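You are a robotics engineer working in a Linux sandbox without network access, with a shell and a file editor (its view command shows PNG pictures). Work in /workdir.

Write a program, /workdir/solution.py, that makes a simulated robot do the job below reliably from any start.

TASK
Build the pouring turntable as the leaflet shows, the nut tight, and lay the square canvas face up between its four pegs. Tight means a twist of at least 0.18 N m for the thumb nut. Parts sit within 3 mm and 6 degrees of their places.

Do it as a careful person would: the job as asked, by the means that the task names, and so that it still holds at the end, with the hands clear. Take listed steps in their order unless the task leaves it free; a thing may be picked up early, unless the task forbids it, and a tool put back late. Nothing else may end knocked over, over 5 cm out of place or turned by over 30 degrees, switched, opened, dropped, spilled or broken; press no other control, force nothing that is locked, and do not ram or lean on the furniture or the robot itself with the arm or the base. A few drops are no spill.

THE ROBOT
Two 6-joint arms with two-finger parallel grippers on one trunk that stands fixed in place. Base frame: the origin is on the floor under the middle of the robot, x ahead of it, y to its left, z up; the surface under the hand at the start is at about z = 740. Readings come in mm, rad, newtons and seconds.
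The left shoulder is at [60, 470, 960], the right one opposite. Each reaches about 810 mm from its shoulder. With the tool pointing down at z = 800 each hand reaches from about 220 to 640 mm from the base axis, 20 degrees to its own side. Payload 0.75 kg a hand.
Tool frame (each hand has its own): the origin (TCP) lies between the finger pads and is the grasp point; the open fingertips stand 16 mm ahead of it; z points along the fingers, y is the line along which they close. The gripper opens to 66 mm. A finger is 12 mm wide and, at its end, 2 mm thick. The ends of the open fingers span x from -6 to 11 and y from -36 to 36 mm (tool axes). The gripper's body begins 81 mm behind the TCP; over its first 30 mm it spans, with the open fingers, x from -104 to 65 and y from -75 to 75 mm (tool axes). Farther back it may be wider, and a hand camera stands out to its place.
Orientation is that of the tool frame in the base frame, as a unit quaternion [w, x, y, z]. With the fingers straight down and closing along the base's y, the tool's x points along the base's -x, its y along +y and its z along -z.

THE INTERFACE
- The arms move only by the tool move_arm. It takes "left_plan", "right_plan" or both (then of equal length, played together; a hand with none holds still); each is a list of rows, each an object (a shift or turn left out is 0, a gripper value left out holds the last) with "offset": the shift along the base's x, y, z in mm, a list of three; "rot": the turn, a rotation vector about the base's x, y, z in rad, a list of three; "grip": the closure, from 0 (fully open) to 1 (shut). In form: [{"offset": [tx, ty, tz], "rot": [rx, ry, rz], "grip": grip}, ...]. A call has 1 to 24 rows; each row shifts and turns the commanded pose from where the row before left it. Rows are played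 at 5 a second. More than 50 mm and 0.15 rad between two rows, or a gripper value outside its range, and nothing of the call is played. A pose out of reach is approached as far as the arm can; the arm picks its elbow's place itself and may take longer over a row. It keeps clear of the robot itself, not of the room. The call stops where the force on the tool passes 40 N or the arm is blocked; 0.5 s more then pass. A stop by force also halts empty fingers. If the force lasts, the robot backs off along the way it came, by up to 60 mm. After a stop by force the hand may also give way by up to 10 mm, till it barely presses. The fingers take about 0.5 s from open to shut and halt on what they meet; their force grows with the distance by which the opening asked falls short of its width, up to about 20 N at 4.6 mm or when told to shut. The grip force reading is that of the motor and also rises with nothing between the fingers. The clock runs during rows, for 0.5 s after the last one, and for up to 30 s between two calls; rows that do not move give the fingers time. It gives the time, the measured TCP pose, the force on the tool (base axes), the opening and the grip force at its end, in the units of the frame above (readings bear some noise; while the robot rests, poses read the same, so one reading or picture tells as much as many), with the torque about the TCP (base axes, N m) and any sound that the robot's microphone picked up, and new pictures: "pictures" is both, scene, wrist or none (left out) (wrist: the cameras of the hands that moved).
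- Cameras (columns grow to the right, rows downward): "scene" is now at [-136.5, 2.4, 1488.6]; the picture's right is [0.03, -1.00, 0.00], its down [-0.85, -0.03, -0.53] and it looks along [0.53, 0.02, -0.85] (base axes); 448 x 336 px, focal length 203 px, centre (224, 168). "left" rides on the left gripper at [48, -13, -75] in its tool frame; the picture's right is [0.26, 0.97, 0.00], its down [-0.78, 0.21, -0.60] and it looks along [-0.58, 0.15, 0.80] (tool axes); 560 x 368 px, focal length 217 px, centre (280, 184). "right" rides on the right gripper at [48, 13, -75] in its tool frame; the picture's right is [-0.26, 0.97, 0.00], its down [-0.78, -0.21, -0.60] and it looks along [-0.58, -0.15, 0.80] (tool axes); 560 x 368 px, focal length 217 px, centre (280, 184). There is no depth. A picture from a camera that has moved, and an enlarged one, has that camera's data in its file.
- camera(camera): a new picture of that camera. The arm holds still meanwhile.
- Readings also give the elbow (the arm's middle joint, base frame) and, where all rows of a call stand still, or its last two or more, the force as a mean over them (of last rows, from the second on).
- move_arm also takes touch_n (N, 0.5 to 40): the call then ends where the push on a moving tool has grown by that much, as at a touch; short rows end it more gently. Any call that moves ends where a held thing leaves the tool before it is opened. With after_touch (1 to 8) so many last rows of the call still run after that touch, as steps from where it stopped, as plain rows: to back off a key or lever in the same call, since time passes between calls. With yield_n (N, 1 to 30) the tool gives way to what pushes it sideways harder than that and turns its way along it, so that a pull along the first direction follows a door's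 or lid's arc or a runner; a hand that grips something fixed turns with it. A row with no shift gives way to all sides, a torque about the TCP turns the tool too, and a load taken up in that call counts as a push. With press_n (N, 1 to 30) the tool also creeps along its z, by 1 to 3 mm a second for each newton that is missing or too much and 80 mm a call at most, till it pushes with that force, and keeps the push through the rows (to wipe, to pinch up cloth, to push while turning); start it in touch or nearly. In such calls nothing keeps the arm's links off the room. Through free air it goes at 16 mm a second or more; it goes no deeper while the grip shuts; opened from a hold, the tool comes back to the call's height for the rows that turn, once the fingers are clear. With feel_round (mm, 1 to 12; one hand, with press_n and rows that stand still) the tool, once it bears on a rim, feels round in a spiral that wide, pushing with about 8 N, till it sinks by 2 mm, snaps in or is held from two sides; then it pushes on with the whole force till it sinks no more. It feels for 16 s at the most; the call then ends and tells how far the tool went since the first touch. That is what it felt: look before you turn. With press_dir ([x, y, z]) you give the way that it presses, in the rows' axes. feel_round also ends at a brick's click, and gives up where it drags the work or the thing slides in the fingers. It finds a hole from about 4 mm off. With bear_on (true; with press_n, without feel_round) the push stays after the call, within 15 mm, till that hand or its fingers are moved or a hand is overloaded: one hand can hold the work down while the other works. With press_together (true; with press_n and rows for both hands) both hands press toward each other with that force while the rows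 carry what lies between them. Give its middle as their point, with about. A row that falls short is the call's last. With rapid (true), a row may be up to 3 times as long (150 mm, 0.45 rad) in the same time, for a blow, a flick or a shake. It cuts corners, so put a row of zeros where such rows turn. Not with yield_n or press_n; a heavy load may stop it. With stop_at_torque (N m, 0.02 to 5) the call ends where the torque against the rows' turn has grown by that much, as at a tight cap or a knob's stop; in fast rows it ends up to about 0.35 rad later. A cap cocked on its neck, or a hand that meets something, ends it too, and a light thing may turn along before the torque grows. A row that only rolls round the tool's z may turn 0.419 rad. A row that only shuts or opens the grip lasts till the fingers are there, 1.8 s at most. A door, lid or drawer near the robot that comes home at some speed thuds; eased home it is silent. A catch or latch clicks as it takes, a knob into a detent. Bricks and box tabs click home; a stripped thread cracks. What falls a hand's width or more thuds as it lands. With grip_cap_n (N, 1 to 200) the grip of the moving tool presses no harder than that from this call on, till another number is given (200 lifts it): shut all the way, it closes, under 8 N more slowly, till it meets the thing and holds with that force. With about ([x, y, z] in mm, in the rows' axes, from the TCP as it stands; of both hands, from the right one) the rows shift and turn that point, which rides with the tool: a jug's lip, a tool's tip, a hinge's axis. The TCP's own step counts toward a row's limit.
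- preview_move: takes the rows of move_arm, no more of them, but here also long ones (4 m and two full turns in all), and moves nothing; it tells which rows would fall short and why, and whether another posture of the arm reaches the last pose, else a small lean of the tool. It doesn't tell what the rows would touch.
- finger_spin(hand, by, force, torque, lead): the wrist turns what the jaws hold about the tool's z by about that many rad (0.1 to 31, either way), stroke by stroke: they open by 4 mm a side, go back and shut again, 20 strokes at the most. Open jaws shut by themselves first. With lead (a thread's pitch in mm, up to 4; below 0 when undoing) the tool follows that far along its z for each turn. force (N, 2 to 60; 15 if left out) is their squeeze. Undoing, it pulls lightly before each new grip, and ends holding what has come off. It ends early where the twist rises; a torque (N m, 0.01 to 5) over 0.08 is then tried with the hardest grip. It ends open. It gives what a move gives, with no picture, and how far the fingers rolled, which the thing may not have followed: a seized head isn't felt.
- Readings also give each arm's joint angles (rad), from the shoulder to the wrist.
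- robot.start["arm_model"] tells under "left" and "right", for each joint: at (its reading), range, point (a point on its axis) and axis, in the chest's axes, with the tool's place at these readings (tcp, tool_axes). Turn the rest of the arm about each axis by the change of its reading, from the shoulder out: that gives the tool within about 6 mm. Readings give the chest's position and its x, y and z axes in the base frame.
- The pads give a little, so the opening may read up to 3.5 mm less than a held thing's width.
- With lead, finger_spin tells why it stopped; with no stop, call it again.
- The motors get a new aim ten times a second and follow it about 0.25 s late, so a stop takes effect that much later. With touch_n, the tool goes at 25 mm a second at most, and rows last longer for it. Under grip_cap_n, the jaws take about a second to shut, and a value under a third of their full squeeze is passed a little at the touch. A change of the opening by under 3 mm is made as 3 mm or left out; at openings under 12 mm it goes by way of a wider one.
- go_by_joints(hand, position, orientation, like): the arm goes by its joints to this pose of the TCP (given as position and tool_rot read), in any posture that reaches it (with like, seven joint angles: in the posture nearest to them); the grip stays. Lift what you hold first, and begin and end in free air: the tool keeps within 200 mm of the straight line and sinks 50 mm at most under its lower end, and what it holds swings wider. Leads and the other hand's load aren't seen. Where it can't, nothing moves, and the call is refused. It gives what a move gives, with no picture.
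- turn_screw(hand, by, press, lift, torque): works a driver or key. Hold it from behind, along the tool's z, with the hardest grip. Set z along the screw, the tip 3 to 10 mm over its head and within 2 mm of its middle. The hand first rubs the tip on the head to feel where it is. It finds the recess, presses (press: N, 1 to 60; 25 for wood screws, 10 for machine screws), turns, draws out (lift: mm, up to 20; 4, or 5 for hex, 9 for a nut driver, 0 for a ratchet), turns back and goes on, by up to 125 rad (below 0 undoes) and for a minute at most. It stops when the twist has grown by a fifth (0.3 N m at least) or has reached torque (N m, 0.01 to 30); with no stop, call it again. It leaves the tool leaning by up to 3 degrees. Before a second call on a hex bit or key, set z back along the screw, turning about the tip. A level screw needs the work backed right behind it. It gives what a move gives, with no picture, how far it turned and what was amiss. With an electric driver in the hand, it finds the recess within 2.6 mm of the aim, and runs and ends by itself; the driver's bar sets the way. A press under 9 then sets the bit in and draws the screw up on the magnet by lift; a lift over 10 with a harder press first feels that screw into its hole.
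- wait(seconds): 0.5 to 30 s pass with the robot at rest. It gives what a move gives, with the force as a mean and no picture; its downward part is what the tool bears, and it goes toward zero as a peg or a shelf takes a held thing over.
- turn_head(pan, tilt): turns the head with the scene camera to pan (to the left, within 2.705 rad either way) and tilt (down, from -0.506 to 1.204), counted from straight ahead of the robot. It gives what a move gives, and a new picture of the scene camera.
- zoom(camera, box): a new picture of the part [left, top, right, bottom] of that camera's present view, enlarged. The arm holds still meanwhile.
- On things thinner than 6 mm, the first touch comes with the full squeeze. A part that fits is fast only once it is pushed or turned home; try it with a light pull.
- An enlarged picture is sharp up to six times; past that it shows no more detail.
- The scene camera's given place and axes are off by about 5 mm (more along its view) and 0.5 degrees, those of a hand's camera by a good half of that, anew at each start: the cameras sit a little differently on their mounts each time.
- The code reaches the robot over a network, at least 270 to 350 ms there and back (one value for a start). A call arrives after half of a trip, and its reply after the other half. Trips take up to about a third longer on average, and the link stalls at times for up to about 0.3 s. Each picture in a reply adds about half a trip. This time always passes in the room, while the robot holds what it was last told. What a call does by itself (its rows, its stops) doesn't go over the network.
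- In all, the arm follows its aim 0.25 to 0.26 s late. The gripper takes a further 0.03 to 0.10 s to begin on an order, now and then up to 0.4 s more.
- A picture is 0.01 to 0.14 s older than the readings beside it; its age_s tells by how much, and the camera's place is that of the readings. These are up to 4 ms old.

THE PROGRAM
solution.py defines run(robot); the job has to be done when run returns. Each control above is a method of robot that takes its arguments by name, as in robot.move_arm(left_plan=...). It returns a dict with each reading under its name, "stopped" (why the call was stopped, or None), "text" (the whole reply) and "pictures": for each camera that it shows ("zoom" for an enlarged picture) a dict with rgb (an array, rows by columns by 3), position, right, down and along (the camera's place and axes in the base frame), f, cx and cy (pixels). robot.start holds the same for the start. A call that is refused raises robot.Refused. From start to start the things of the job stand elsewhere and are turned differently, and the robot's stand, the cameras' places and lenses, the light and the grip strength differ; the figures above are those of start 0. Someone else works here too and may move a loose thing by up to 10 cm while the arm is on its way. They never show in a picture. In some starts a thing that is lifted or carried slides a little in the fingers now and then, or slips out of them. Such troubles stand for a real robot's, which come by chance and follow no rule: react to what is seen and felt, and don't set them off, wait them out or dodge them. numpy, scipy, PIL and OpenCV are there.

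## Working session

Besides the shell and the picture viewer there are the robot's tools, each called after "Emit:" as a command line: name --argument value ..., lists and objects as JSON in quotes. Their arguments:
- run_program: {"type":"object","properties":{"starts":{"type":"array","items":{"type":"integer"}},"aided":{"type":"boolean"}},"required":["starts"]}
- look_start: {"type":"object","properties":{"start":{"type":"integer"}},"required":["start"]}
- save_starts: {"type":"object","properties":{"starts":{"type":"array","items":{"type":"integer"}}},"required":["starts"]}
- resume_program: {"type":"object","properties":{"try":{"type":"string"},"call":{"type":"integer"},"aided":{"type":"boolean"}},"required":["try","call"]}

Start 0 reads:
clock: 0.0
left_position: [285.3, 46.0, 1048.6]
left_tool_rot: [-0.006, 0.003, 1.0, 0.011]
left_force: [-0.5, -0.2, 0.0]
left_torque: [0.01, -0.06, 0.01]
left_finger_gap: 66.0
left_grip_force: 0.2
left_joint angles: [1.082, 0.469, 0.0, 0.941, 0.002, 1.756, 1.077]
left_elbow: [149.0, 303.0, 1201.0]
right_position: [357.6, -214.5, 1000.9]
right_tool_rot: [-0.009, -0.002, 1.0, -0.007]
right_force: [-0.4, 0.6, 0.0]
right_torque: [0.01, -0.03, -0.01]
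right_finger_gap: 66.0
right_grip_force: 0.1
right_joint angles: [0.709, 0.14, 0.0, 1.593, 0.002, 1.431, 0.703]
right_elbow: [135.8, -405.1, 1249.0]
chest position: [0.0, 0.0, 960.1]
chest axes: [[1.0, -0.0002, 0.0], [0.0002, 1.0, 0.0], [0.0, 0.0, 1.0]]
head pan, tilt: [0.033, 1.016]
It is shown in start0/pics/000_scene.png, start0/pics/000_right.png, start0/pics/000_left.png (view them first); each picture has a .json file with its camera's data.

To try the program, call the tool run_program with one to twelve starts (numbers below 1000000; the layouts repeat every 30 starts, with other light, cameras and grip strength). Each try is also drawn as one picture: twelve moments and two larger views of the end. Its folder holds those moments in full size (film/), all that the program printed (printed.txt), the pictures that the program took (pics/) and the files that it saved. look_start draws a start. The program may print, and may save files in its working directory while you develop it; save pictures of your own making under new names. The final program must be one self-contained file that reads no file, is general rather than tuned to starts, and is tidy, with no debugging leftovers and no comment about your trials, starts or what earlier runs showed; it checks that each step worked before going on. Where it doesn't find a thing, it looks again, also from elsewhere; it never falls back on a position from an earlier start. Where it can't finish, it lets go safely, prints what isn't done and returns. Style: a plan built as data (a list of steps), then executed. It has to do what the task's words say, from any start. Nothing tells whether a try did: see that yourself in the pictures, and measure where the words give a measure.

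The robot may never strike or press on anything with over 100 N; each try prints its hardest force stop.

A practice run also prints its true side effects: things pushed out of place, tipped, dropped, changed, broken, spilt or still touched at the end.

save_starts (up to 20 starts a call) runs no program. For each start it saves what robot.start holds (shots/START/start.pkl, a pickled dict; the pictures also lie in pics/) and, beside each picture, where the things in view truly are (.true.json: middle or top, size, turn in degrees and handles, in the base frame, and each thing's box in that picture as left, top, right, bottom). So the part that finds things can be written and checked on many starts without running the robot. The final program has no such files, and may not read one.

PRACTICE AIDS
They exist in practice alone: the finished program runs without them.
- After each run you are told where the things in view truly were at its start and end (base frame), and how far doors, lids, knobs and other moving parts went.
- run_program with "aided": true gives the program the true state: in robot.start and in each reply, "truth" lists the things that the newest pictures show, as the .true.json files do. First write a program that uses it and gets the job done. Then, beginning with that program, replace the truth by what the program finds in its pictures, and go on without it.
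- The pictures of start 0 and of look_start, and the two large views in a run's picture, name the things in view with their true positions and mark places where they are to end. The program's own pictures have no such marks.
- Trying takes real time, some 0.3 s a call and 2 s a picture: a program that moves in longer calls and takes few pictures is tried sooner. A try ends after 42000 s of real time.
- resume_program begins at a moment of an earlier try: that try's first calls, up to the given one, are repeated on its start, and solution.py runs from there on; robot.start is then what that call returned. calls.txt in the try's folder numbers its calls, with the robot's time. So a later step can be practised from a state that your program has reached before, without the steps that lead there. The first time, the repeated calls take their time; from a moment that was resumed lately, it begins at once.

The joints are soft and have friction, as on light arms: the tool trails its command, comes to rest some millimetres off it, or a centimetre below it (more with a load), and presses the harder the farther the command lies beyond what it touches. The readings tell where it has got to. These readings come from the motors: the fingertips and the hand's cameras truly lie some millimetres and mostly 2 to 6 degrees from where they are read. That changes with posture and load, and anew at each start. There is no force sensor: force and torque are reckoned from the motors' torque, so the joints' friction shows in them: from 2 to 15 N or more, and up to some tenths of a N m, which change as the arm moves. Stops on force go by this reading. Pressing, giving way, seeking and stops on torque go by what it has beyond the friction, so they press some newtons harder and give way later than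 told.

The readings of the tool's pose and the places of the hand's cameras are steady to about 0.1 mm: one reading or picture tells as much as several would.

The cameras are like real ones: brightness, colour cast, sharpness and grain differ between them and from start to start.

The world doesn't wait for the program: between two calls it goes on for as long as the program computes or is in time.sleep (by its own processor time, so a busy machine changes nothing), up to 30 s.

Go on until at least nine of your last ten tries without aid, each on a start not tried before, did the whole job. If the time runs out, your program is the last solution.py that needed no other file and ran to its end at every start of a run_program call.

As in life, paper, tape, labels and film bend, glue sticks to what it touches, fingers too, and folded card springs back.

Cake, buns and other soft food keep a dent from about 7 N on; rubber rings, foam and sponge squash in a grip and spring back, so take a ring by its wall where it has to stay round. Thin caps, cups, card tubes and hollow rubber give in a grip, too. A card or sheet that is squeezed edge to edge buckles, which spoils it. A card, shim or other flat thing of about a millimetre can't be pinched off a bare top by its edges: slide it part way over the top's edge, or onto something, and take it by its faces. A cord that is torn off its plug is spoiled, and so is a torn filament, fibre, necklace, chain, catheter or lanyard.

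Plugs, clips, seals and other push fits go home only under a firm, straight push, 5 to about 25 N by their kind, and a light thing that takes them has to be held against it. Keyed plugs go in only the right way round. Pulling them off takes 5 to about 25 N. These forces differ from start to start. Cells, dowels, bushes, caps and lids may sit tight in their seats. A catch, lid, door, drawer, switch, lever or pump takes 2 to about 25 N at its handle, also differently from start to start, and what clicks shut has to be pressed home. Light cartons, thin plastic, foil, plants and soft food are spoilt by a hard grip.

```bash
cd /workdir && ls -laR . | head -50 && cat start0/pics/*.json && nproc && free -g && python3 -V
```

```text
.:
total 16
drwxr-xr-x  4 agent agent 4096 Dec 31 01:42 .
drwxr-xr-x 22 root  root  4096 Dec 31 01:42 ..
drwxr-xr-x  2 agent agent 4096 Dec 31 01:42 pics
drwxr-xr-x  3 agent agent 4096 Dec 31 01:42 start0

./pics:
total 8
drwxr-xr-x 2 agent agent 4096 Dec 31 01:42 .
drwxr-xr-x 4 agent agent 4096 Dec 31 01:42 ..

./start0:
total 12
drwxr-xr-x 3 agent agent 4096 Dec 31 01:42 .
drwxr-xr-x 4 agent agent 4096 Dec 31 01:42 ..
drwxr-xr-x 2 agent agent 4096 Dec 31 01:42 pics

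./start0/pics:
total 728
drwxr-xr-x 2 agent agent   4096 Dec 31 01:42 .
drwxr-xr-x 3 agent agent   4096 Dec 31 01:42 ..
-rw-r--r-- 1 agent agent    194 Jan  1  1970 000_left.json
-rw-r--r-- 1 agent agent 266566 Jan  1  1970 000_left.png
-rw-r--r-- 1 agent agent    199 Jan  1  1970 000_right.json
-rw-r--r-- 1 agent agent 228866 Jan  1  1970 000_right.png
-rw-r--r-- 1 agent agent    195 Jan  1  1970 000_scene.json
-rw-r--r-- 1 agent agent 223406 Jan  1  1970 000_scene.png
{"position": [238.5, 31.5, 1123.0], "right": [-0.2519, 0.9675, 0.0232], "down": [0.7837, 0.1898, 0.5915], "along": [0.5678, 0.1673, -0.806], "f": 217.4, "cx": 280.0, "cy": 184.0, "age_s": 0.046}{"position": [310.0, -201.2, 1077.5], "right": [0.2509, 0.9678, -0.0187], "down": [0.7866, -0.1926, 0.5867], "along": [0.5642, -0.1619, -0.8096], "f": 217.4, "cx": 280.0, "cy": 184.0, "age_s": 0.022}{"position": [-136.5, 2.4, 1488.6], "right": [0.0334, -0.9994, 0.0], "down": [-0.8498, -0.0284, -0.5264], "along": [0.5261, 0.0176, -0.8503], "f": 202.7, "cx": 224.0, "cy": 168.0, "age_s": 0.027}2
               total        used        free      shared  buff/cache   available
Mem:               3           0           3           0           0           3
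Swap:              0           0           0
Python 3.13.15
```

View /workdir/start0/pics/000_scene.png

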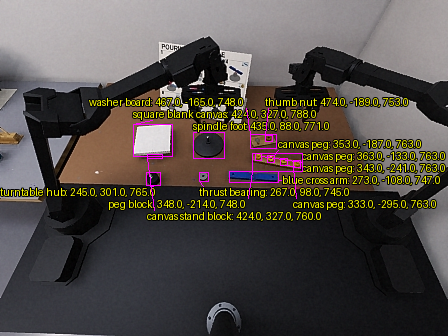

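View /workdir/start0/pics/000_right.png

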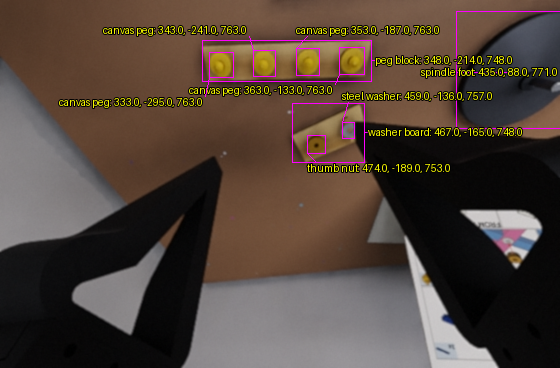

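View /workdir/start0/pics/000_left.png

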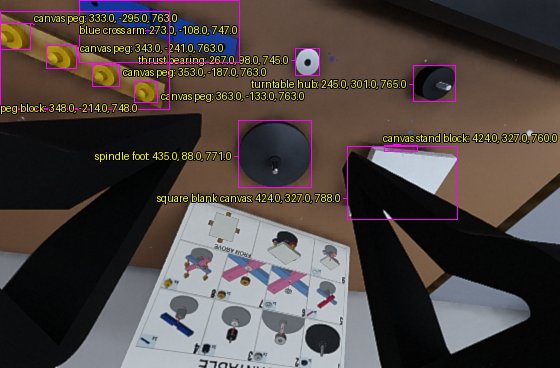

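Emit:
save_starts --starts '[0,1,2,3,4,5,6,7,8,9,10,11,12,13,14,15,16,17,18,19]'

```text
shots/0: start.pkl, pics/000_scene.true.json, pics/000_right.true.json, pics/000_left.true.json
shots/1: start.pkl, pics/000_scene.true.json, pics/000_right.true.json, pics/000_left.true.json
shots/2: start.pkl, pics/000_scene.true.json, pics/000_right.true.json, pics/000_left.true.json
shots/3: start.pkl, pics/000_scene.true.json, pics/000_right.true.json, pics/000_left.true.json
shots/4: start.pkl, pics/000_scene.true.json, pics/000_right.true.json, pics/000_left.true.json
shots/5: start.pkl, pics/000_scene.true.json, pics/000_right.true.json, pics/000_left.true.json
shots/6: start.pkl, pics/000_scene.true.json, pics/000_right.true.json, pics/000_left.true.json
shots/7: start.pkl, pics/000_scene.true.json, pics/000_right.true.json, pics/000_left.true.json
shots/8: start.pkl, pics/000_scene.true.json, pics/000_right.true.json, pics/000_left.true.json
shots/9: start.pkl, pics/000_scene.true.json, pics/000_right.true.json, pics/000_left.true.json
shots/10: start.pkl, pics/000_scene.true.json, pics/000_right.true.json, pics/000_left.true.json
shots/11: start.pkl, pics/000_scene.true.json, pics/000_right.true.json, pics/000_left.true.json
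shots/12: start.pkl, pics/000_scene.true.json, pics/000_right.true.json, pics/000_left.true.json
shots/13: start.pkl, pics/000_scene.true.json, pics/000_right.true.json, pics/000_left.true.json
shots/14: start.pkl, pics/000_scene.true.json, pics/000_right.true.json, pics/000_left.true.json
shots/15: start.pkl, pics/000_scene.true.json, pics/000_right.true.json, pics/000_left.true.json
shots/16: start.pkl, pics/000_scene.true.json, pics/000_right.true.json, pics/000_left.true.json
shots/17: start.pkl, pics/000_scene.true.json, pics/000_right.true.json, pics/000_left.true.json
shots/18: start.pkl, pics/000_scene.true.json, pics/000_right.true.json, pics/000_left.true.json
shots/19: start.pkl, pics/000_scene.true.json, pics/000_right.true.json, pics/000_left.true.json
```

Emit:
look_start --start 1

```text
clock: 0.0
left_position: [283.6, -50.3, 949.9]
left_tool_rot: [-0.004, 0.003, 1.0, 0.011]
left_force: [-0.2, 1.2, -0.2]
left_torque: [-0.07, -0.01, 0.03]
left_finger_gap: 66.0
left_grip_force: 0.1
left_joint angles: [1.166, 0.937, 0.0, 0.431, 0.0, 1.798, 1.159]
left_elbow: [169.1, 214.9, 1089.9]
right_position: [302.3, -327.0, 1002.5]
right_tool_rot: [-0.008, -0.001, 1.0, -0.004]
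right_force: [0.3, 0.3, 0.2]
right_torque: [-0.04, 0.0, -0.02]
right_finger_gap: 66.0
right_grip_force: 0.0
right_joint angles: [0.534, -0.223, 0.0, 2.007, 0.0, 1.375, 0.531]
right_elbow: [53.1, -474.1, 1265.8]
chest position: [-0.2, 0.0, 960.0]
chest axes: [[1.0, 0.0, 0.0], [0.0, 1.0, 0.0], [0.0, 0.0, 1.0]]
head pan, tilt: [-0.175, 0.824]
pictures: runs/002_start1/pics/000_scene.png, runs/002_start1/pics/000_right.png, runs/002_start1/pics/000_left.png
```

```bash
cd /workdir && cat shots/0/pics/000_scene.true.json; echo; python3 -c "
import pickle
d=pickle.load(open('shots/0/start.pkl','rb'))
for k,v in d.items():
    if k=='pictures':
        for c,p in v.items(): print(c,{a:(b if a!='rgb' else b.shape) for a,b in p.items()})
    else: print(k,v)
"
```

```text
{"time_s": 0.0, "things": [{"name": "spindle foot", "centre": [435.0, 88.0, 771.0], "size": [140.0, 140.0, 62.0], "yaw": 36.0, "tilt": 0, "foot_top_z": [740.0, 802.0], "box": [193, 132, 224, 158]}, {"name": "thrust bearing", "centre": [267.0, 98.0, 745.0], "size": [35.0, 35.0, 11.0], "yaw": -167.0, "tilt": 0, "foot_top_z": [740.0, 751.0], "box": [199, 172, 208, 181]}, {"name": "turntable hub", "centre": [245.0, 301.0, 765.0], "size": [48.0, 48.0, 51.0], "yaw": -17.0, "tilt": 0, "foot_top_z": [740.0, 791.0], "box": [146, 172, 160, 185]}, {"name": "blue cross arm", "centre": [273.0, -108.0, 747.0], "size": [200.0, 30.0, 14.0], "yaw": 87.0, "tilt": 0, "foot_top_z": [740.0, 754.0], "box": [229, 171, 278, 182]}, {"name": "steel washer", "centre": [459.0, -136.0, 757.0], "size": [24.0, 24.0, 2.0], "yaw": -75.0, "tilt": 0, "foot_top_z": [756.0, 758.0]}, {"name": "canvas peg", "centre": [363.0, -133.0, 763.0], "size": [28.0, 28.0, 38.0], "yaw": -101.0, "tilt": 0, "foot_top_z": [744.0, 782.0], "box": [255, 153, 261, 160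]}, {"name": "canvas peg", "centre": [353.0, -187.0, 763.0], "size": [28.0, 28.0, 38.0], "yaw": -101.0, "tilt": 0, "foot_top_z": [744.0, 782.0], "box": [267, 155, 274, 162]}, {"name": "canvas peg", "centre": [343.0, -241.0, 763.0], "size": [28.0, 28.0, 38.0], "yaw": -101.0, "tilt": 0, "foot_top_z": [744.0, 782.0], "box": [280, 158, 287, 165]}, {"name": "canvas peg", "centre": [333.0, -295.0, 763.0], "size": [28.0, 28.0, 38.0], "yaw": -101.0, "tilt": 0, "foot_top_z": [744.0, 782.0], "box": [293, 160, 300, 167]}, {"name": "square blank canvas", "centre": [424.0, 327.0, 788.0], "size": [150.0, 150.0, 17.0], "yaw": -82.0, "tilt": 0, "foot_top_z": [780.0, 797.0], "box": [133, 124, 172, 156]}, {"name": "thumb nut", "centre": [474.0, -189.0, 753.0], "size": [27.0, 27.0, 11.0], "yaw": -75.0, "tilt": 0, "foot_top_z": [748.0, 759.0], "box": [265, 135, 272, 141]}, {"name": "peg block", "centre": [348.0, -214.0, 748.0], "size": [210.0, 40.0, 16.0], "yaw": -101.0, "tilt": 0, "foot_top_z": [740.0, 756.0], "box": [252, 153, 302, 171]}, {"name": "washer board", "centre": [467.0, -165.0, 748.0], "size": [110.0, 56.0, 16.0], "yaw": -75.0, "tilt": 0, "foot_top_z": [740.0, 756.0], "box": [250, 134, 276, 148]}, {"name": "canvas stand block", "centre": [424.0, 327.0, 760.0], "size": [60.0, 130.0, 40.0], "yaw": -82.0, "tilt": 0, "foot_top_z": [740.0, 780.0], "box": [147, 154, 162, 158]}]}
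stopped None
text clock: 0.0
left_position: [285.3, 46.0, 1048.6]
left_tool_rot: [-0.006, 0.003, 1.0, 0.011]
left_force: [-0.5, -0.2, 0.0]
left_torque: [0.01, -0.06, 0.01]
left_finger_gap: 66.0
left_grip_force: 0.2
left_joint angles: [1.082, 0.469, 0.0, 0.941, 0.002, 1.756, 1.077]
left_elbow: [149.0, 303.0, 1201.0]
right_position: [357.6, -214.5, 1000.9]
right_tool_rot: [-0.009, -0.002, 1.0, -0.007]
right_force: [-0.4, 0.6, 0.0]
right_torque: [0.01, -0.03, -0.01]
right_finger_gap: 66.0
right_grip_force: 0.1
right_joint angles: [0.709, 0.14, 0.0, 1.593, 0.002, 1.431, 0.703]
right_elbow: [135.8, -405.1, 1249.0]
chest position: [0.0, 0.0, 960.1]
chest axes: [[1.0, -0.0002, 0.0], [0.0002, 1.0, 0.0], [0.0, 0.0, 1.0]]
head pan, tilt: [0.033, 1.016]
clock 0.0
left_position [285.3, 46.0, 1048.6]
left_tool_rot [-0.006, 0.003, 1.0, 0.011]
left_force [-0.5, -0.2, 0.0]
left_torque [0.01, -0.06, 0.01]
left_finger_gap 66.0
left_grip_force 0.2
left_joint angles [1.082, 0.469, 0.0, 0.941, 0.002, 1.756, 1.077]
left_elbow [149.0, 303.0, 1201.0]
right_position [357.6, -214.5, 1000.9]
right_tool_rot [-0.009, -0.002, 1.0, -0.007]
right_force [-0.4, 0.6, 0.0]
right_torque [0.01, -0.03, -0.01]
right_finger_gap 66.0
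right_grip_force 0.1
right_joint angles [0.709, 0.14, 0.0, 1.593, 0.002, 1.431, 0.703]
right_elbow [135.8, -405.1, 1249.0]
chest position [0.0, 0.0, 960.1]
chest axes [[1.0, -0.0002, 0.0], [0.0002, 1.0, 0.0], [0.0, 0.0, 1.0]]
head pan, tilt [0.033, 1.016]
scene {'position': array([-136.5,    2.4, 1488.6]), 'right': array([ 0.0334, -0.9994,  0.    ]), 'down': array([-0.8498, -0.0284, -0.5264]), 'along': array([ 0.5261,  0.0176, -0.8503]), 'f': 202.7, 'cx': 224.0, 'cy': 168.0, 'age_s': 0.027, 'rgb': (336, 448, 3)}
right {'position': array([ 310. , -201.2, 1077.5]), 'right': array([ 0.2509,  0.9678, -0.0187]), 'down': array([ 0.7866, -0.1926,  0.5867]), 'along': array([ 0.5642, -0.1619, -0.8096]), 'f': 217.4, 'cx': 280.0, 'cy': 184.0, 'age_s': 0.022, 'rgb': (368, 560, 3)}
left {'position': array([ 238.5,   31.5, 1123. ]), 'right': array([-0.2519,  0.9675,  0.0232]), 'down': array([0.7837, 0.1898, 0.5915]), 'along': array([ 0.5678,  0.1673, -0.806 ]), 'f': 217.4, 'cx': 280.0, 'cy': 184.0, 'age_s': 0.046, 'rgb': (368, 560, 3)}
arm_model {'left': {'at': [1.0821, 0.46984, 0.0, 0.94143, 0.00105, 1.7558, 1.07634], 'range': [[-3.05433, 3.05433], [-1.81514, 1.22173], [0.0, 0.0], [0.03491, 3.10669], [-3.05433, 3.05433], [-1.8326, 2.19911], [-3.05433, 3.05433]], 'point': [[60.0, 470.0, -48.1], [60.0, 470.0, 0.0], [60.0, 470.0, 0.0], [148.7, 303.2, 240.5], [241.4, 128.8, 272.3], [287.7, 41.7, 288.2], [286.4, 44.0, 183.5]], 'axis': [[0.0, 0.0, -1.0], [0.883, 0.4694, 0.0], [0.0, 0.0, 0.0], [0.883, 0.4694, 0.0], [-0.4635, 0.8718, -0.1588], [0.8831, 0.4693, -0.001], [0.0128, -0.022, 0.9997]], 'slides': [False, False, False, False, False, False, False], 'tcp': [285.2, 46.0, 88.5], 'tool_axes': [[-0.9999, 0.005, 0.0122], [0.0053, 0.9997, 0.0219], [-0.0121, 0.022, -0.9997]]}, 'right': {'at':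 [0.70913, 0.13928, 0.0, 1.59314, 0.00105, 1.43169, 0.70407], 'range': [[-3.05433, 3.05433], [-1.81514, 1.22173], [0.0, 0.0], [0.03491, 3.10669], [-3.05433, 3.05433], [-1.8326, 2.19911], [-3.05433, 3.05433]], 'point': [[60.0, -470.0, -48.0], [60.0, -470.0, 0.0], [60.0, -470.0, 0.0], [136.4, -404.5, 288.8], [286.2, -275.9, 256.6], [361.1, -211.7, 240.6], [359.2, -213.1, 135.8]], 'axis': [[0.0, 0.0, 1.0], [-0.6512, 0.7589, 0.0], [0.0, 0.0, 0.0], [-0.6512, 0.7589, 0.0], [0.749, 0.6427, -0.1609], [-0.6511, 0.759, 0.001], [-0.0177, -0.0139, -0.9997]], 'slides': [False, False, False, False, False, False, False], 'tcp': [357.6, -214.4, 40.9], 'tool_axes': [[-0.9998, -0.004, 0.0169], [-0.0042, 0.9999, -0.0138], [-0.0169, -0.0139, -0.9998]]}}
```

```bash
cd /workdir && python3 -c "
from PIL import Image
ims=[Image.open(f'shots/{i}/pics/000_scene.png') for i in range(12)]
W,H=ims[0].size
M=Image.new('RGB',(W*4,H*3))
for i,im in enumerate(ims): M.paste(im,((i%4)*W,(i//4)*H))
M.save('pics/m0.png')
"
```

```text
(no output)
```

View /workdir/pics/m0.png

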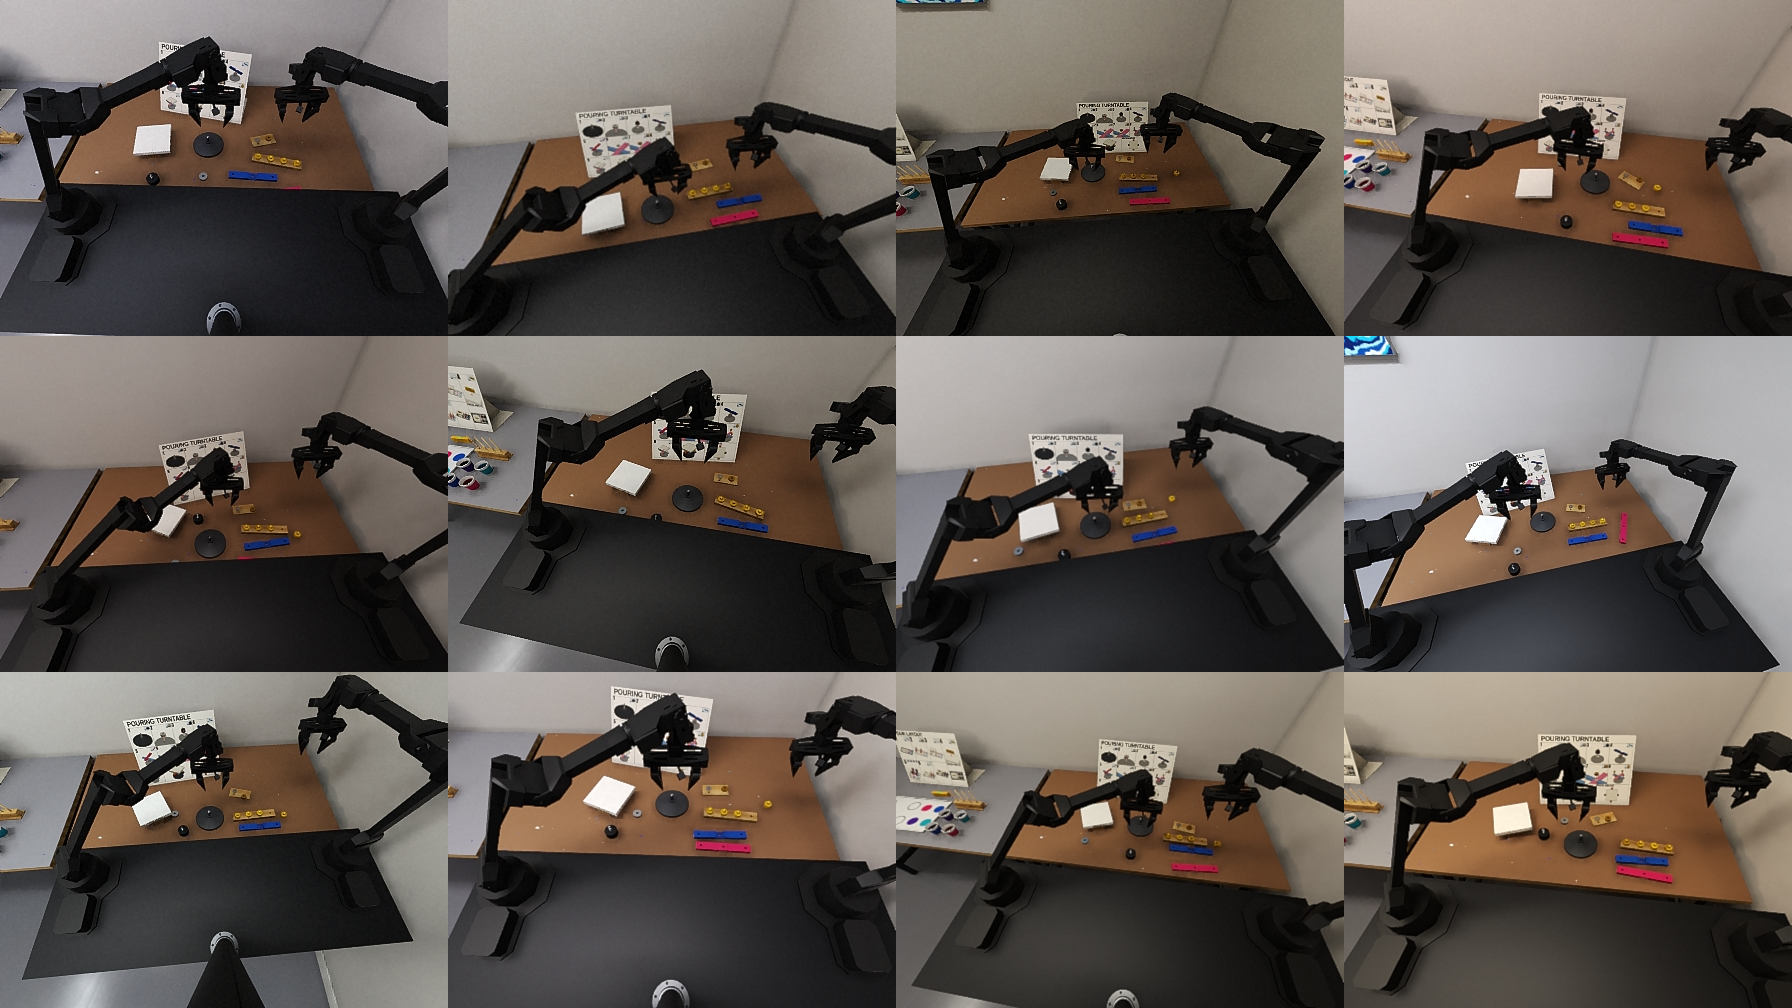

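```bash
cd /workdir && cat > listtruth.py <<'E'
import json,sys,glob
for s in range(int(sys.argv[1]),int(sys.argv[2])):
    seen={}
    for c in ['scene','left','right']:
        for t in json.load(open(f'shots/{s}/pics/000_{c}.true.json'))['things']:
            seen[(t['name'],tuple(t['centre']))]=t
    print('== start',s)
    print('; '.join(f"{k[0].replace('canvas peg','peg')} {[int(x) for x in k[1]]} y{t['yaw']:.0f}"+(f" t{t['tilt']}" if t['tilt'] else '')+('' if k[0]!='canvas peg' else f" z{t['foot_top_z']}") for k,t in sorted(seen.items())))
E
python3 listtruth.py 0 20; python3 - <<'E'
import json,collections
d=collections.defaultdict(set)
for s in range(20):
    for c in ['scene','left','right']:
        for t in json.load(open(f'/workdir/shots/{s}/pics/000_{c}.true.json'))['things']:
            d[t['name']].add((tuple(t['size']),tuple(sorted(t.keys()))))
for k,v in d.items(): print(k,{a for a,b in v}, {x for a,b in v for x in b})
E
```

```text
== start 0
blue cross arm [273, -108, 747] y87; peg [333, -295, 763] y-101 z[744.0, 782.0]; peg [343, -241, 763] y-101 z[744.0, 782.0]; peg [353, -187, 763] y-101 z[744.0, 782.0]; peg [363, -133, 763] y-101 z[744.0, 782.0]; canvas stand block [424, 327, 760] y-82; peg block [348, -214, 748] y-101; spindle foot [435, 88, 771] y36; square blank canvas [424, 327, 788] y-82; steel washer [459, -136, 757] y-75; thrust bearing [267, 98, 745] y-167; thumb nut [474, -189, 753] y-75; turntable hub [245, 301, 765] y-17; washer board [467, -165, 748] y-75
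== start 1
blue cross arm [320, -379, 747] y-89; peg [385, -186, 763] y-86 z[744.0, 782.0]; peg [388, -240, 763] y-86 z[744.0, 782.0]; peg [392, -295, 763] y-86 z[744.0, 782.0]; peg [396, -350, 763] y-86 z[744.0, 782.0]; canvas stand block [337, 189, 760] y-84; leaflet [664, 65, 873] y-91; peg block [390, -268, 748] y-86; pink cross arm [247, -329, 747] y-87; spindle foot [344, -26, 771] y-52; square blank canvas [337, 189, 788] y-84; steel washer [555, -243, 757] y-82; thrust bearing [523, -56, 745] y-89; thumb nut [563, -297, 753] y-82; turntable hub [344, 352, 765] y-14; washer board [559, -273, 748] y-82
== start 2
blue cross arm [369, -142, 747] y-90; peg [444, -183, 763] y-96 z[744.0, 782.0]; peg [450, -129, 763] y-96 z[744.0, 782.0]; peg [456, -376, 759] y-152 z[740.0, 778.0]; peg [456, -74, 763] y-96 z[744.0, 782.0]; canvas stand block [520, 285, 760] y-96; peg block [447, -156, 748] y-96; pink cross arm [296, -191, 747] y-92; spindle foot [515, 95, 771] y-102; square blank canvas [520, 285, 788] y-96; steel washer [610, -69, 757] y-101; thrust bearing [390, 299, 745] y8; thumb nut [599, -123, 753] y-101; turntable hub [310, 244, 765] y-131; washer board [604, -98, 748] y-101
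== start 3
blue cross arm [312, -251, 747] y91; peg [388, -218, 763] y-90 z[744.0, 782.0]; peg [388, -163, 763] y-90 z[744.0, 782.0]; peg [388, -108, 763] y-90 z[744.0, 782.0]; peg [508, -278, 759] y54 z[740.0, 778.0]; canvas stand block [419, 258, 760] y-79; leaflet [759, 111, 873] y-87; peg block [388, -190, 748] y-90; pink cross arm [253, -190, 747] y-88; spindle foot [507, 0, 771] y-178; square blank canvas [419, 258, 788] y-79; steel washer [561, -141, 757] y-122; thrust bearing [593, 180, 745] y-141; thumb nut [548, -204, 753] y-61; turntable hub [275, 92, 765] y-22; washer board [545, -167, 748] y-122
== start 4
blue cross arm [280, -203, 747] y-84; peg [315, -346, 759] y127 z[740.0, 778.0]; peg [352, -233, 763] y-94 z[744.0, 782.0]; peg [356, -178, 763] y-94 z[744.0, 782.0]; peg [360, -123, 763] y-94 z[744.0, 782.0]; leaflet [676, 50, 873] y-75; peg block [354, -205, 748] y-94; spindle foot [299, 42, 771] y170; square blank canvas [415, 253, 788] y-115; steel washer [480, -96, 757] y-86; thrust bearing [209, 186, 745] y-177; thumb nut [474, -170, 753] y104; turntable hub [427, 100, 765] y-170; washer board [482, -126, 748] y-86
== start 5
blue cross arm [262, -210, 747] y89; peg [324, -275, 763] y-103 z[744.0, 782.0]; peg [337, -222, 763] y-103 z[744.0, 782.0]; peg [349, -168, 763] y-103 z[744.0, 782.0]; peg [362, -115, 763] y-103 z[744.0, 782.0]; peg block [343, -195, 748] y-103; spindle foot [354, 31, 771] y-78; square blank canvas [391, 306, 788] y-104; steel washer [497, -104, 757] y-92; thrust bearing [236, 296, 745] y44; thumb nut [495, -159, 753] y-92; turntable hub [216, 142, 765] y-173; washer board [496, -134, 748] y-92
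== start 6
blue cross arm [269, -238, 747] y-86; peg [349, -132, 763] y-86 z[744.0, 782.0]; peg [352, -187, 763] y-86 z[744.0, 782.0]; peg [355, -242, 763] y-86 z[744.0, 782.0]; peg [440, -373, 759] y158 z[740.0, 778.0]; canvas stand block [393, 249, 760] y-79; leaflet [627, 54, 873] y-100; peg block [354, -214, 748] y-86; spindle foot [361, 11, 771] y-86; square blank canvas [393, 249, 788] y-79; steel washer [443, -156, 757] y-91; thrust bearing [284, 332, 745] y-14; thumb nut [442, -211, 753] y-91; turntable hub [230, 147, 765] y124; washer board [442, -186, 748] y-91
== start 7
blue cross arm [330, -223, 747] y-92; peg [412, -330, 763] y-91 z[744.0, 782.0]; peg [413, -275, 763] y-91 z[744.0, 782.0]; peg [414, -220, 763] y-91 z[744.0, 782.0]; peg [415, -165, 763] y-91 z[744.0, 782.0]; peg block [413, -248, 748] y-91; pink cross arm [357, -432, 747] y152; spindle foot [494, -16, 771] y106; square blank canvas [475, 261, 788] y-109; thrust bearing [340, 126, 745] y94; turntable hub [249, 140, 765] y-72; washer board [552, -219, 748] y-107
== start 8
blue cross arm [271, -212, 747] y-89; peg [321, -337, 759] y17 z[740.0, 778.0]; peg [332, -110, 763] y-87 z[744.0, 782.0]; peg [335, -164, 763] y-87 z[744.0, 782.0]; peg [337, -219, 763] y-87 z[744.0, 782.0]; canvas stand block [390, 304, 760] y-65; leaflet [701, 172, 873] y-83; peg block [336, -192, 748] y-87; spindle foot [341, 27, 771] y-83; square blank canvas [390, 304, 788] y-65; steel washer [492, -113, 757] y-107; thrust bearing [379, 201, 745] y112; thumb nut [453, -157, 753] y-174; turntable hub [272, 154, 765] y-102; washer board [483, -142, 748] y-107
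== start 9
blue cross arm [313, -167, 747] y-89; peg [404, -242, 763] y-95 z[744.0, 782.0]; peg [410, -187, 763] y-95 z[744.0, 782.0]; peg [415, -133, 763] y-95 z[744.0, 782.0]; peg [458, -371, 759] y-109 z[740.0, 778.0]; canvas stand block [463, 273, 760] y-113; peg block [407, -215, 748] y-95; pink cross arm [259, -175, 747] y-92; spindle foot [462, 21, 771] y62; square blank canvas [463, 273, 788] y-113; steel washer [542, -134, 757] y-89; thrust bearing [404, 161, 745] y-53; thumb nut [543, -203, 753] y-44; turntable hub [309, 249, 765] y4; washer board [542, -164, 748] y-89
== start 10
blue cross arm [393, -247, 747] y-91; peg [441, -377, 754] y-16 t127 z[730.0, 778.0]; peg [448, -249, 763] y-92 z[744.0, 782.0]; peg [450, -194, 763] y-92 z[744.0, 782.0]; peg [452, -139, 763] y-92 z[744.0, 782.0]; canvas stand block [523, 239, 760] y-69; peg block [449, -222, 748] y-92; pink cross arm [297, -256, 747] y-86; spindle foot [516, 2, 771] y-48; square blank canvas [523, 239, 788] y-69; steel washer [539, -196, 757] y-101; thrust bearing [381, 270, 745] y-156; thumb nut [529, -250, 753] y-101; turntable hub [328, 35, 765] y-145; washer board [534, -225, 748] y-101
== start 11
blue cross arm [378, -225, 747] y91; peg [439, -332, 763] y-94 z[744.0, 782.0]; peg [442, -277, 763] y-94 z[744.0, 782.0]; peg [446, -222, 763] y-94 z[744.0, 782.0]; peg [450, -167, 763] y-94 z[744.0, 782.0]; canvas stand block [508, 318, 760] y-70; peg block [444, -249, 748] y-94; pink cross arm [316, -228, 747] y-96; spindle foot [436, 18, 771] y-85; square blank canvas [508, 318, 788] y-70; steel washer [575, -46, 757] y-68; thrust bearing [554, 99, 745] y-160; thumb nut [583, -94, 753] y61; turntable hub [464, 175, 765] y87; washer board [586, -73, 748] y-68
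== start 12
blue cross arm [369, -205, 747] y-86; peg [432, -90, 763] y-86 z[744.0, 782.0]; peg [436, -145, 763] y-86 z[744.0, 782.0]; peg [439, -200, 763] y-86 z[744.0, 782.0]; peg [538, -274, 759] y168 z[740.0, 778.0]; peg block [437, -173, 748] y-86; pink cross arm [306, -162, 747] y-93; spindle foot [400, 47, 771] y-21; square blank canvas [570, 248, 788] y-109; thrust bearing [457, 222, 745] y-163; thumb nut [536, -126, 753] y87; turntable hub [304, 372, 765] y-102; washer board [556, -98, 748] y-76
== start 13
blue cross arm [287, -177, 747] y-88; peg [320, -403, 759] y-130 z[740.0, 778.0]; peg [355, -42, 763] y-88 z[744.0, 782.0]; peg [356, -97, 763] y-88 z[744.0, 782.0]; peg [358, -152, 763] y-88 z[744.0, 782.0]; canvas stand block [422, 315, 760] y-88; leaflet [668, 5, 873] y-88; peg block [357, -124, 748] y-88; pink cross arm [204, -212, 747] y-92; spindle foot [465, 104, 771] y169; square blank canvas [422, 315, 788] y-88; steel washer [469, -90, 757] y-113; thumb nut [435, -151, 753] y164; turntable hub [285, 132, 765] y19; washer board [457, -118, 748] y-113
== start 14
blue cross arm [280, -178, 747] y-90; peg [308, -385, 759] y-66 z[740.0, 778.0]; peg [334, -122, 763] y-87 z[744.0, 782.0]; peg [337, -177, 763] y-87 z[744.0, 782.0]; peg [340, -232, 763] y-87 z[744.0, 782.0]; leaflet [667, 172, 873] y-85; peg block [339, -205, 748] y-87; spindle foot [441, 53, 771] y162; square blank canvas [433, 268, 788] y-109; steel washer [468, -180, 757] y-96; thrust bearing [280, 253, 745] y10; thumb nut [440, -233, 753] y63; turntable hub [219, 163, 765] y147; washer board [465, -209, 748] y-96
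== start 15
blue cross arm [370, -182, 747] y-95; peg [431, -91, 763] y-87 z[744.0, 782.0]; peg [434, -146, 763] y-87 z[744.0, 782.0]; peg [437, -201, 763] y-87 z[744.0, 782.0]; peg [497, -254, 759] y-46 z[740.0, 778.0]; canvas stand block [471, 299, 760] y-72; peg block [436, -173, 748] y-87; pink cross arm [296, -232, 747] y-98; spindle foot [392, 30, 771] y-101; square blank canvas [471, 299, 788] y-72; steel washer [567, -57, 757] y-60; thrust bearing [432, 395, 745] y-156; turntable hub [526, 137, 765] y-149; washer board [582, -83, 748] y-60
== start 16
blue cross arm [301, -158, 747] y-89; peg [237, -364, 759] y98 z[740.0, 778.0]; peg [358, -104, 763] y-87 z[744.0, 782.0]; peg [361, -159, 763] y-87 z[744.0, 782.0]; peg [364, -214, 763] y-87 z[744.0, 782.0]; canvas stand block [439, 270, 760] y-102; peg block [362, -186, 748] y-87; pink cross arm [234, -163, 747] y-89; spindle foot [438, 41, 771] y113; square blank canvas [439, 270, 788] y-102; thrust bearing [310, 199, 745] y-71; thumb nut [509, -191, 753] y-84; turntable hub [263, 110, 765] y96; washer board [507, -166, 748] y-84
== start 17
blue cross arm [282, -248, 747] y-92; peg [346, -285, 763] y-92 z[744.0, 782.0]; peg [348, -230, 763] y-92 z[744.0, 782.0]; peg [350, -175, 763] y-92 z[744.0, 782.0]; peg [433, -396, 759] y1 z[740.0, 778.0]; canvas stand block [467, 231, 760] y-83; peg block [347, -258, 748] y-92; pink cross arm [222, -259, 747] y-95; spindle foot [327, -8, 771] y-99; square blank canvas [467, 231, 788] y-83; steel washer [474, -142, 757] y-110; thrust bearing [338, 291, 745] y157; thumb nut [455, -194, 753] y-110; turntable hub [483, -50, 765] y-133; washer board [464, -170, 748] y-110
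== start 18
blue cross arm [281, -245, 747] y-86; peg [349, -137, 763] y-85 z[744.0, 782.0]; peg [354, -192, 763] y-85 z[744.0, 782.0]; peg [359, -247, 763] y-85 z[744.0, 782.0]; peg [415, -392, 759] y-105 z[740.0, 778.0]; canvas stand block [320, 269, 760] y-91; leaflet [692, 134, 873] y-87; peg block [356, -219, 748] y-85; pink cross arm [205, -166, 747] y-85; spindle foot [371, 11, 771] y-172; square blank canvas [320, 269, 788] y-91; steel washer [484, -154, 757] y-67; thrust bearing [501, 161, 745] y-133; thumb nut [505, -205, 753] y-67; turntable hub [244, 105, 765] y-113; washer board [496, -182, 748] y-67
== start 19
blue cross arm [328, -197, 747] y-90; peg [393, -370, 763] y-94 z[744.0, 782.0]; peg [396, -315, 763] y-94 z[744.0, 782.0]; peg [400, -261, 763] y-94 z[744.0, 782.0]; peg [403, -206, 763] y-94 z[744.0, 782.0]; canvas stand block [502, 241, 760] y-115; leaflet [757, 111, 873] y-79; peg block [398, -288, 748] y-94; pink cross arm [272, -233, 747] y-88; spindle foot [501, 25, 771] y91; square blank canvas [502, 241, 788] y-115; thrust bearing [372, -14, 745] y75; thumb nut [497, -233, 753] y-77; turntable hub [252, 189, 765] y-109; washer board [514, -191, 748] y-100
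spindle foot {(140.0, 140.0, 62.0)} {'name', 'box', 'size', 'foot_top_z', 'tilt', 'yaw', 'centre'}
thrust bearing {(35.0, 35.0, 11.0)} {'name', 'box', 'size', 'foot_top_z', 'tilt', 'yaw', 'centre'}
turntable hub {(48.0, 48.0, 51.0)} {'name', 'box', 'size', 'foot_top_z', 'tilt', 'yaw', 'centre'}
blue cross arm {(200.0, 30.0, 14.0)} {'name', 'box', 'size', 'foot_top_z', 'tilt', 'yaw', 'centre'}
steel washer {(24.0, 24.0, 2.0)} {'name', 'box', 'size', 'foot_top_z', 'tilt', 'yaw', 'centre'}
canvas peg {(28.0, 28.0, 38.0)} {'name', 'box', 'size', 'foot_top_z', 'tilt', 'yaw', 'centre'}
square blank canvas {(150.0, 150.0, 17.0)} {'name', 'box', 'size', 'foot_top_z', 'tilt', 'yaw', 'centre'}
thumb nut {(27.0, 27.0, 11.0)} {'name', 'box', 'size', 'foot_top_z', 'tilt', 'yaw', 'centre'}
peg block {(210.0, 40.0, 16.0)} {'name', 'box', 'size', 'foot_top_z', 'tilt', 'yaw', 'centre'}
washer board {(110.0, 56.0, 16.0)} {'name', 'box', 'size', 'foot_top_z', 'tilt', 'yaw', 'centre'}
canvas stand block {(60.0, 130.0, 40.0)} {'name', 'box', 'size', 'foot_top_z', 'tilt', 'yaw', 'centre'}
pink cross arm {(200.0, 30.0, 14.0)} {'name', 'box', 'size', 'foot_top_z', 'tilt', 'yaw', 'centre'}
leaflet {(420.0, 193.0, 265.0)} {'name', 'box', 'size', 'foot_top_z', 'tilt', 'yaw', 'centre'}
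```

```bash
cd /workdir && cat > solution.py <<'E'
import numpy as np
def run(robot):
    r=robot.move_arm(left_plan=[{"offset":[0,45,0]}]*7,right_plan=[{"offset":[0,-20,0]}]*7)
    print(r['text'])
    r=robot.turn_head(pan=0.05,tilt=0.7)
    print(r['text'])
    p=r['pictures']['scene']
    def proj(X):
        d=np.array(X)-p['position']
        return p['cx']+p['f']*d@p['right']/(d@p['along']),p['cy']+p['f']*d@p['down']/(d@p['along'])
    u,v=proj([690,90,870])
    print(u,v)
    r=robot.zoom(camera='scene',box=[int(u-60),int(v-50),int(u+60),int(v+50)])
    print(r['text']); print({k:(v if k!='rgb' else v.shape) for k,v in r['pictures']['zoom'].items()})
    for dx in (-25,25):
        for dy in (-20,20):
            r=robot.zoom(camera='scene',box=[int(u+dx-30),int(v+dy-25),int(u+dx+30),int(v+dy+25)])
    print({k:(v if k!='rgb' else v.shape) for k,v in r['pictures']['zoom'].items()})
E
```

```text
(no output)
```

Emit:
run_program --starts '[0]' --aided true

```text
start 0: the program ran to its end; ended at 6 s after 7 calls; force stops 0; side effects: none; picture: runs/003_start0/film.png
truly, at the start (base frame, mm): spindle foot middle [435.0, 88.0, 771.0], turned 36.0 degrees; thrust bearing middle [267.0, 98.0, 745.0], turned -167.0 degrees; turntable hub middle [245.0, 301.0, 765.0], turned -17.0 degrees; blue cross arm middle [273.0, -108.0, 747.0], turned 87.0 degrees; steel washer middle [459.0, -136.0, 757.0], turned -75.0 degrees; canvas peg middle [363.0, -133.0, 763.0], turned -101.0 degrees; canvas peg middle [353.0, -187.0, 763.0], turned -101.0 degrees; canvas peg middle [343.0, -241.0, 763.0], turned -101.0 degrees; canvas peg middle [333.0, -295.0, 763.0], turned -101.0 degrees; square blank canvas middle [424.0, 327.0, 788.0],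 turned -82.0 degrees; thumb nut middle [474.0, -189.0, 753.0], turned -75.0 degrees; peg block middle [348.0, -214.0, 748.0], turned -101.0 degrees; washer board middle [467.0, -165.0, 748.0], turned -75.0 degrees; canvas stand block middle [424.0, 327.0, 760.0], turned -82.0 degrees
truly, at the end (base frame, mm): spindle foot middle [435.0, 88.0, 771.0], turned 36.0 degrees; thrust bearing middle [267.0, 98.0, 745.0], turned -167.0 degrees; turntable hub middle [245.0, 301.0, 765.0], turned -17.0 degrees; blue cross arm middle [273.0, -108.0, 747.0], turned 87.0 degrees; pink cross arm middle [199.0, -198.0, 747.0], turned -82.0 degrees; steel washer middle [459.0, -136.0, 757.0], turned -75.0 degrees; canvas peg middle [363.0, -133.0, 763.0], turned -101.0 degrees; canvas peg middle [353.0, -187.0, 763.0], turned -101.0 degrees; canvas peg middle [343.0, -241.0, 763.0], turned -101.0 degrees; canvas peg middle [333.0, -295.0, 763.0], turned -101.0 degrees; square blank canvas middle [424.0, 327.0, 788.0], turned -82.0 degrees; thumb nut middle [474.0, -189.0, 753.0], turned -75.0 degrees; peg block middle [348.0, -214.0, 748.0], turned -101.0 degrees; canvas stand block middle [424.0, 327.0, 760.0], turned -82.0 degrees; washer board middle [467.0, -165.0, 748.0], turned -75.0 degrees
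clock: 2.1
left_position: [286.2, 360.4, 1055.3]
left_tool_rot: [-0.006, 0.002, 1.0, 0.003]
left_force: [5.4, -3.0, 2.6]
left_torque: [-0.08, -0.02, 0.1]
left_finger_gap: 66.0
left_grip_force: 0.1
left_joint angles: [0.45, -0.346, 0.0, 1.941, 0.002, 1.56, 0.447]
left_elbow: [19.0, 489.9, 1261.9]
right_position: [359.0, -352.4, 1002.0]
right_tool_rot: [-0.011, 0.0, 1.0, -0.003]
right_force: [8.0, 3.7, 1.8]
right_torque: [-0.06, 0.09, -0.11]
right_finger_gap: 66.0
right_grip_force: 0.1
right_joint angles: [0.374, -0.091, 0.0, 1.871, 0.003, 1.384, 0.372]
right_elbow: [90.2, -458.0, 1264.1]
left joints allow a turn about the tool's z of: [3.491, -2.618]
right joints allow a turn about the tool's z of: [2.618, -3.316]
chest position: [0.0, 0.0, 960.1]
chest axes: [[1.0, 0.0, 0.0], [0.0, 1.0, 0.0], [0.0, 0.0, 1.0]]
head pan, tilt: [0.033, 1.016]
clock: 3.6
left_position: [285.3, 361.0, 1054.6]
left_tool_rot: [-0.007, 0.003, 1.0, 0.003]
left_force: [4.0, -3.3, 3.5]
left_torque: [-0.02, -0.02, 0.1]
left_finger_gap: 66.0
left_grip_force: 0.0
left_joint angles: [0.449, -0.349, 0.0, 1.946, 0.002, 1.56, 0.443]
left_elbow: [18.1, 490.3, 1262.2]
right_position: [358.6, -352.5, 1001.7]
right_tool_rot: [-0.011, -0.001, 1.0, -0.003]
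right_force: [7.1, 4.1, 2.1]
right_torque: [-0.08, 0.07, -0.06]
right_finger_gap: 66.0
right_grip_force: 0.1
right_joint angles: [0.374, -0.091, 0.0, 1.873, 0.003, 1.382, 0.37]
right_elbow: [90.2, -458.0, 1264.1]
chest position: [0.0, 0.0, 960.1]
chest axes: [[1.0, 0.0, 0.0], [0.0, 1.0, 0.0], [0.0, 0.0, 1.0]]
head pan, tilt: [0.051, 0.7]
215.32114579868136 161.84104761094383
3.36 times; it has an f, cx and cy of its own
{'position': array([-119.4,    4.4, 1513.8]), 'right': array([ 0.0508, -0.9987,  0.    ]), 'down': array([-0.6435, -0.0328, -0.7647]), 'along': array([ 0.7637,  0.0389, -0.6444]), 'f': 681.2, 'cx': 254.2, 'cy': 191.5, 'age_s': 0.03, 'rgb': (336, 448, 3)}
{'position': array([-119.4,    4.4, 1513.8]), 'right': array([ 0.0508, -0.9987,  0.    ]), 'down': array([-0.6435, -0.0328, -0.7647]), 'along': array([ 0.7637,  0.0389, -0.6444]), 'f': 1362.3, 'cx': 116.5, 'cy': 80.6, 'age_s': 0.016, 'rgb': (336, 448, 3)}
```

```bash
cd /workdir && ls -R runs/003_start0 | head -50; cat runs/003_start0/calls.txt
```

```text
runs/003_start0:
calls.txt
film
film.png
pics
printed.txt
solution.py

runs/003_start0/film:
00_0s.png
01_0s.png
02_0s.png
03_4s.png
04_4s.png
05_4s.png
06_4s.png
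07_4s.png
08_4s.png
09_6s.png
10_6s.png
11_6s.png

runs/003_start0/pics:
000_left.json
000_left.png
000_right.json
000_right.png
000_scene.json
000_scene.png
002_scene.json
002_scene.png
003_zoom.json
003_zoom.png
004_zoom.json
004_zoom.png
005_zoom.json
005_zoom.png
006_zoom.json
006_zoom.png
007_zoom.json
007_zoom.png
1 2.1 s move_arm
2 3.6 s turn_head
3 4.0 s zoom
4 4.5 s zoom
5 5.0 s zoom
6 5.4 s zoom
7 5.9 s zoom
```

View /workdir/runs/003_start0/film.png

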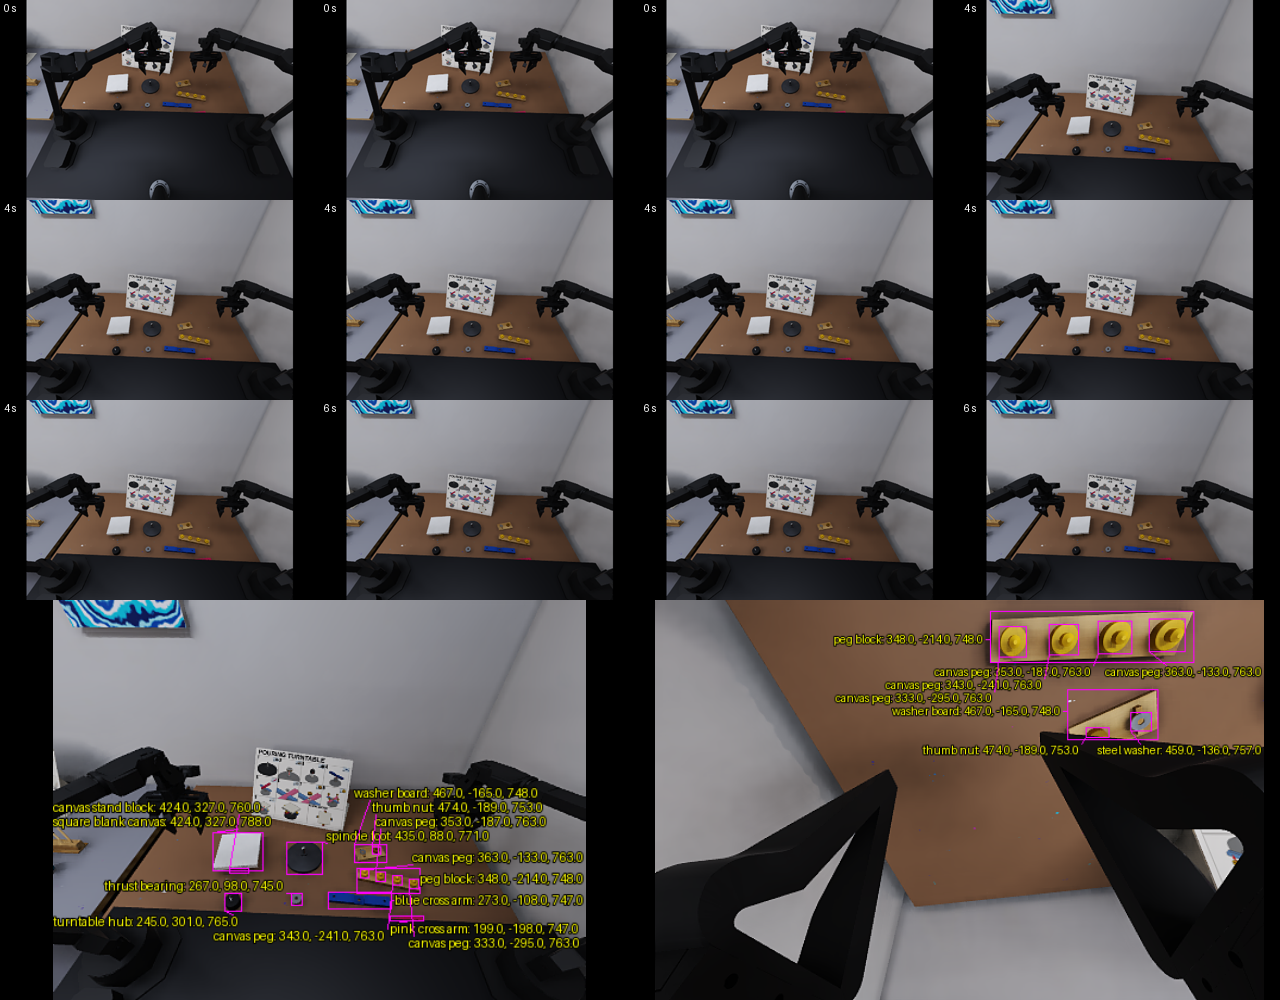

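```bash
cd /workdir && python3 -c "
from PIL import Image
ims=[Image.open(f'runs/003_start0/pics/00{i}_zoom.png') for i in (4,6,5,7)]
W,H=ims[0].size
M=Image.new('RGB',(W*2,H*2))
for i,im in enumerate(ims): M.paste(im,((i%2)*W,(i//2)*H))
M.resize((W*4,H*4),Image.LANCZOS).save('pics/m1.png')
"
```

```text
(no output)
```

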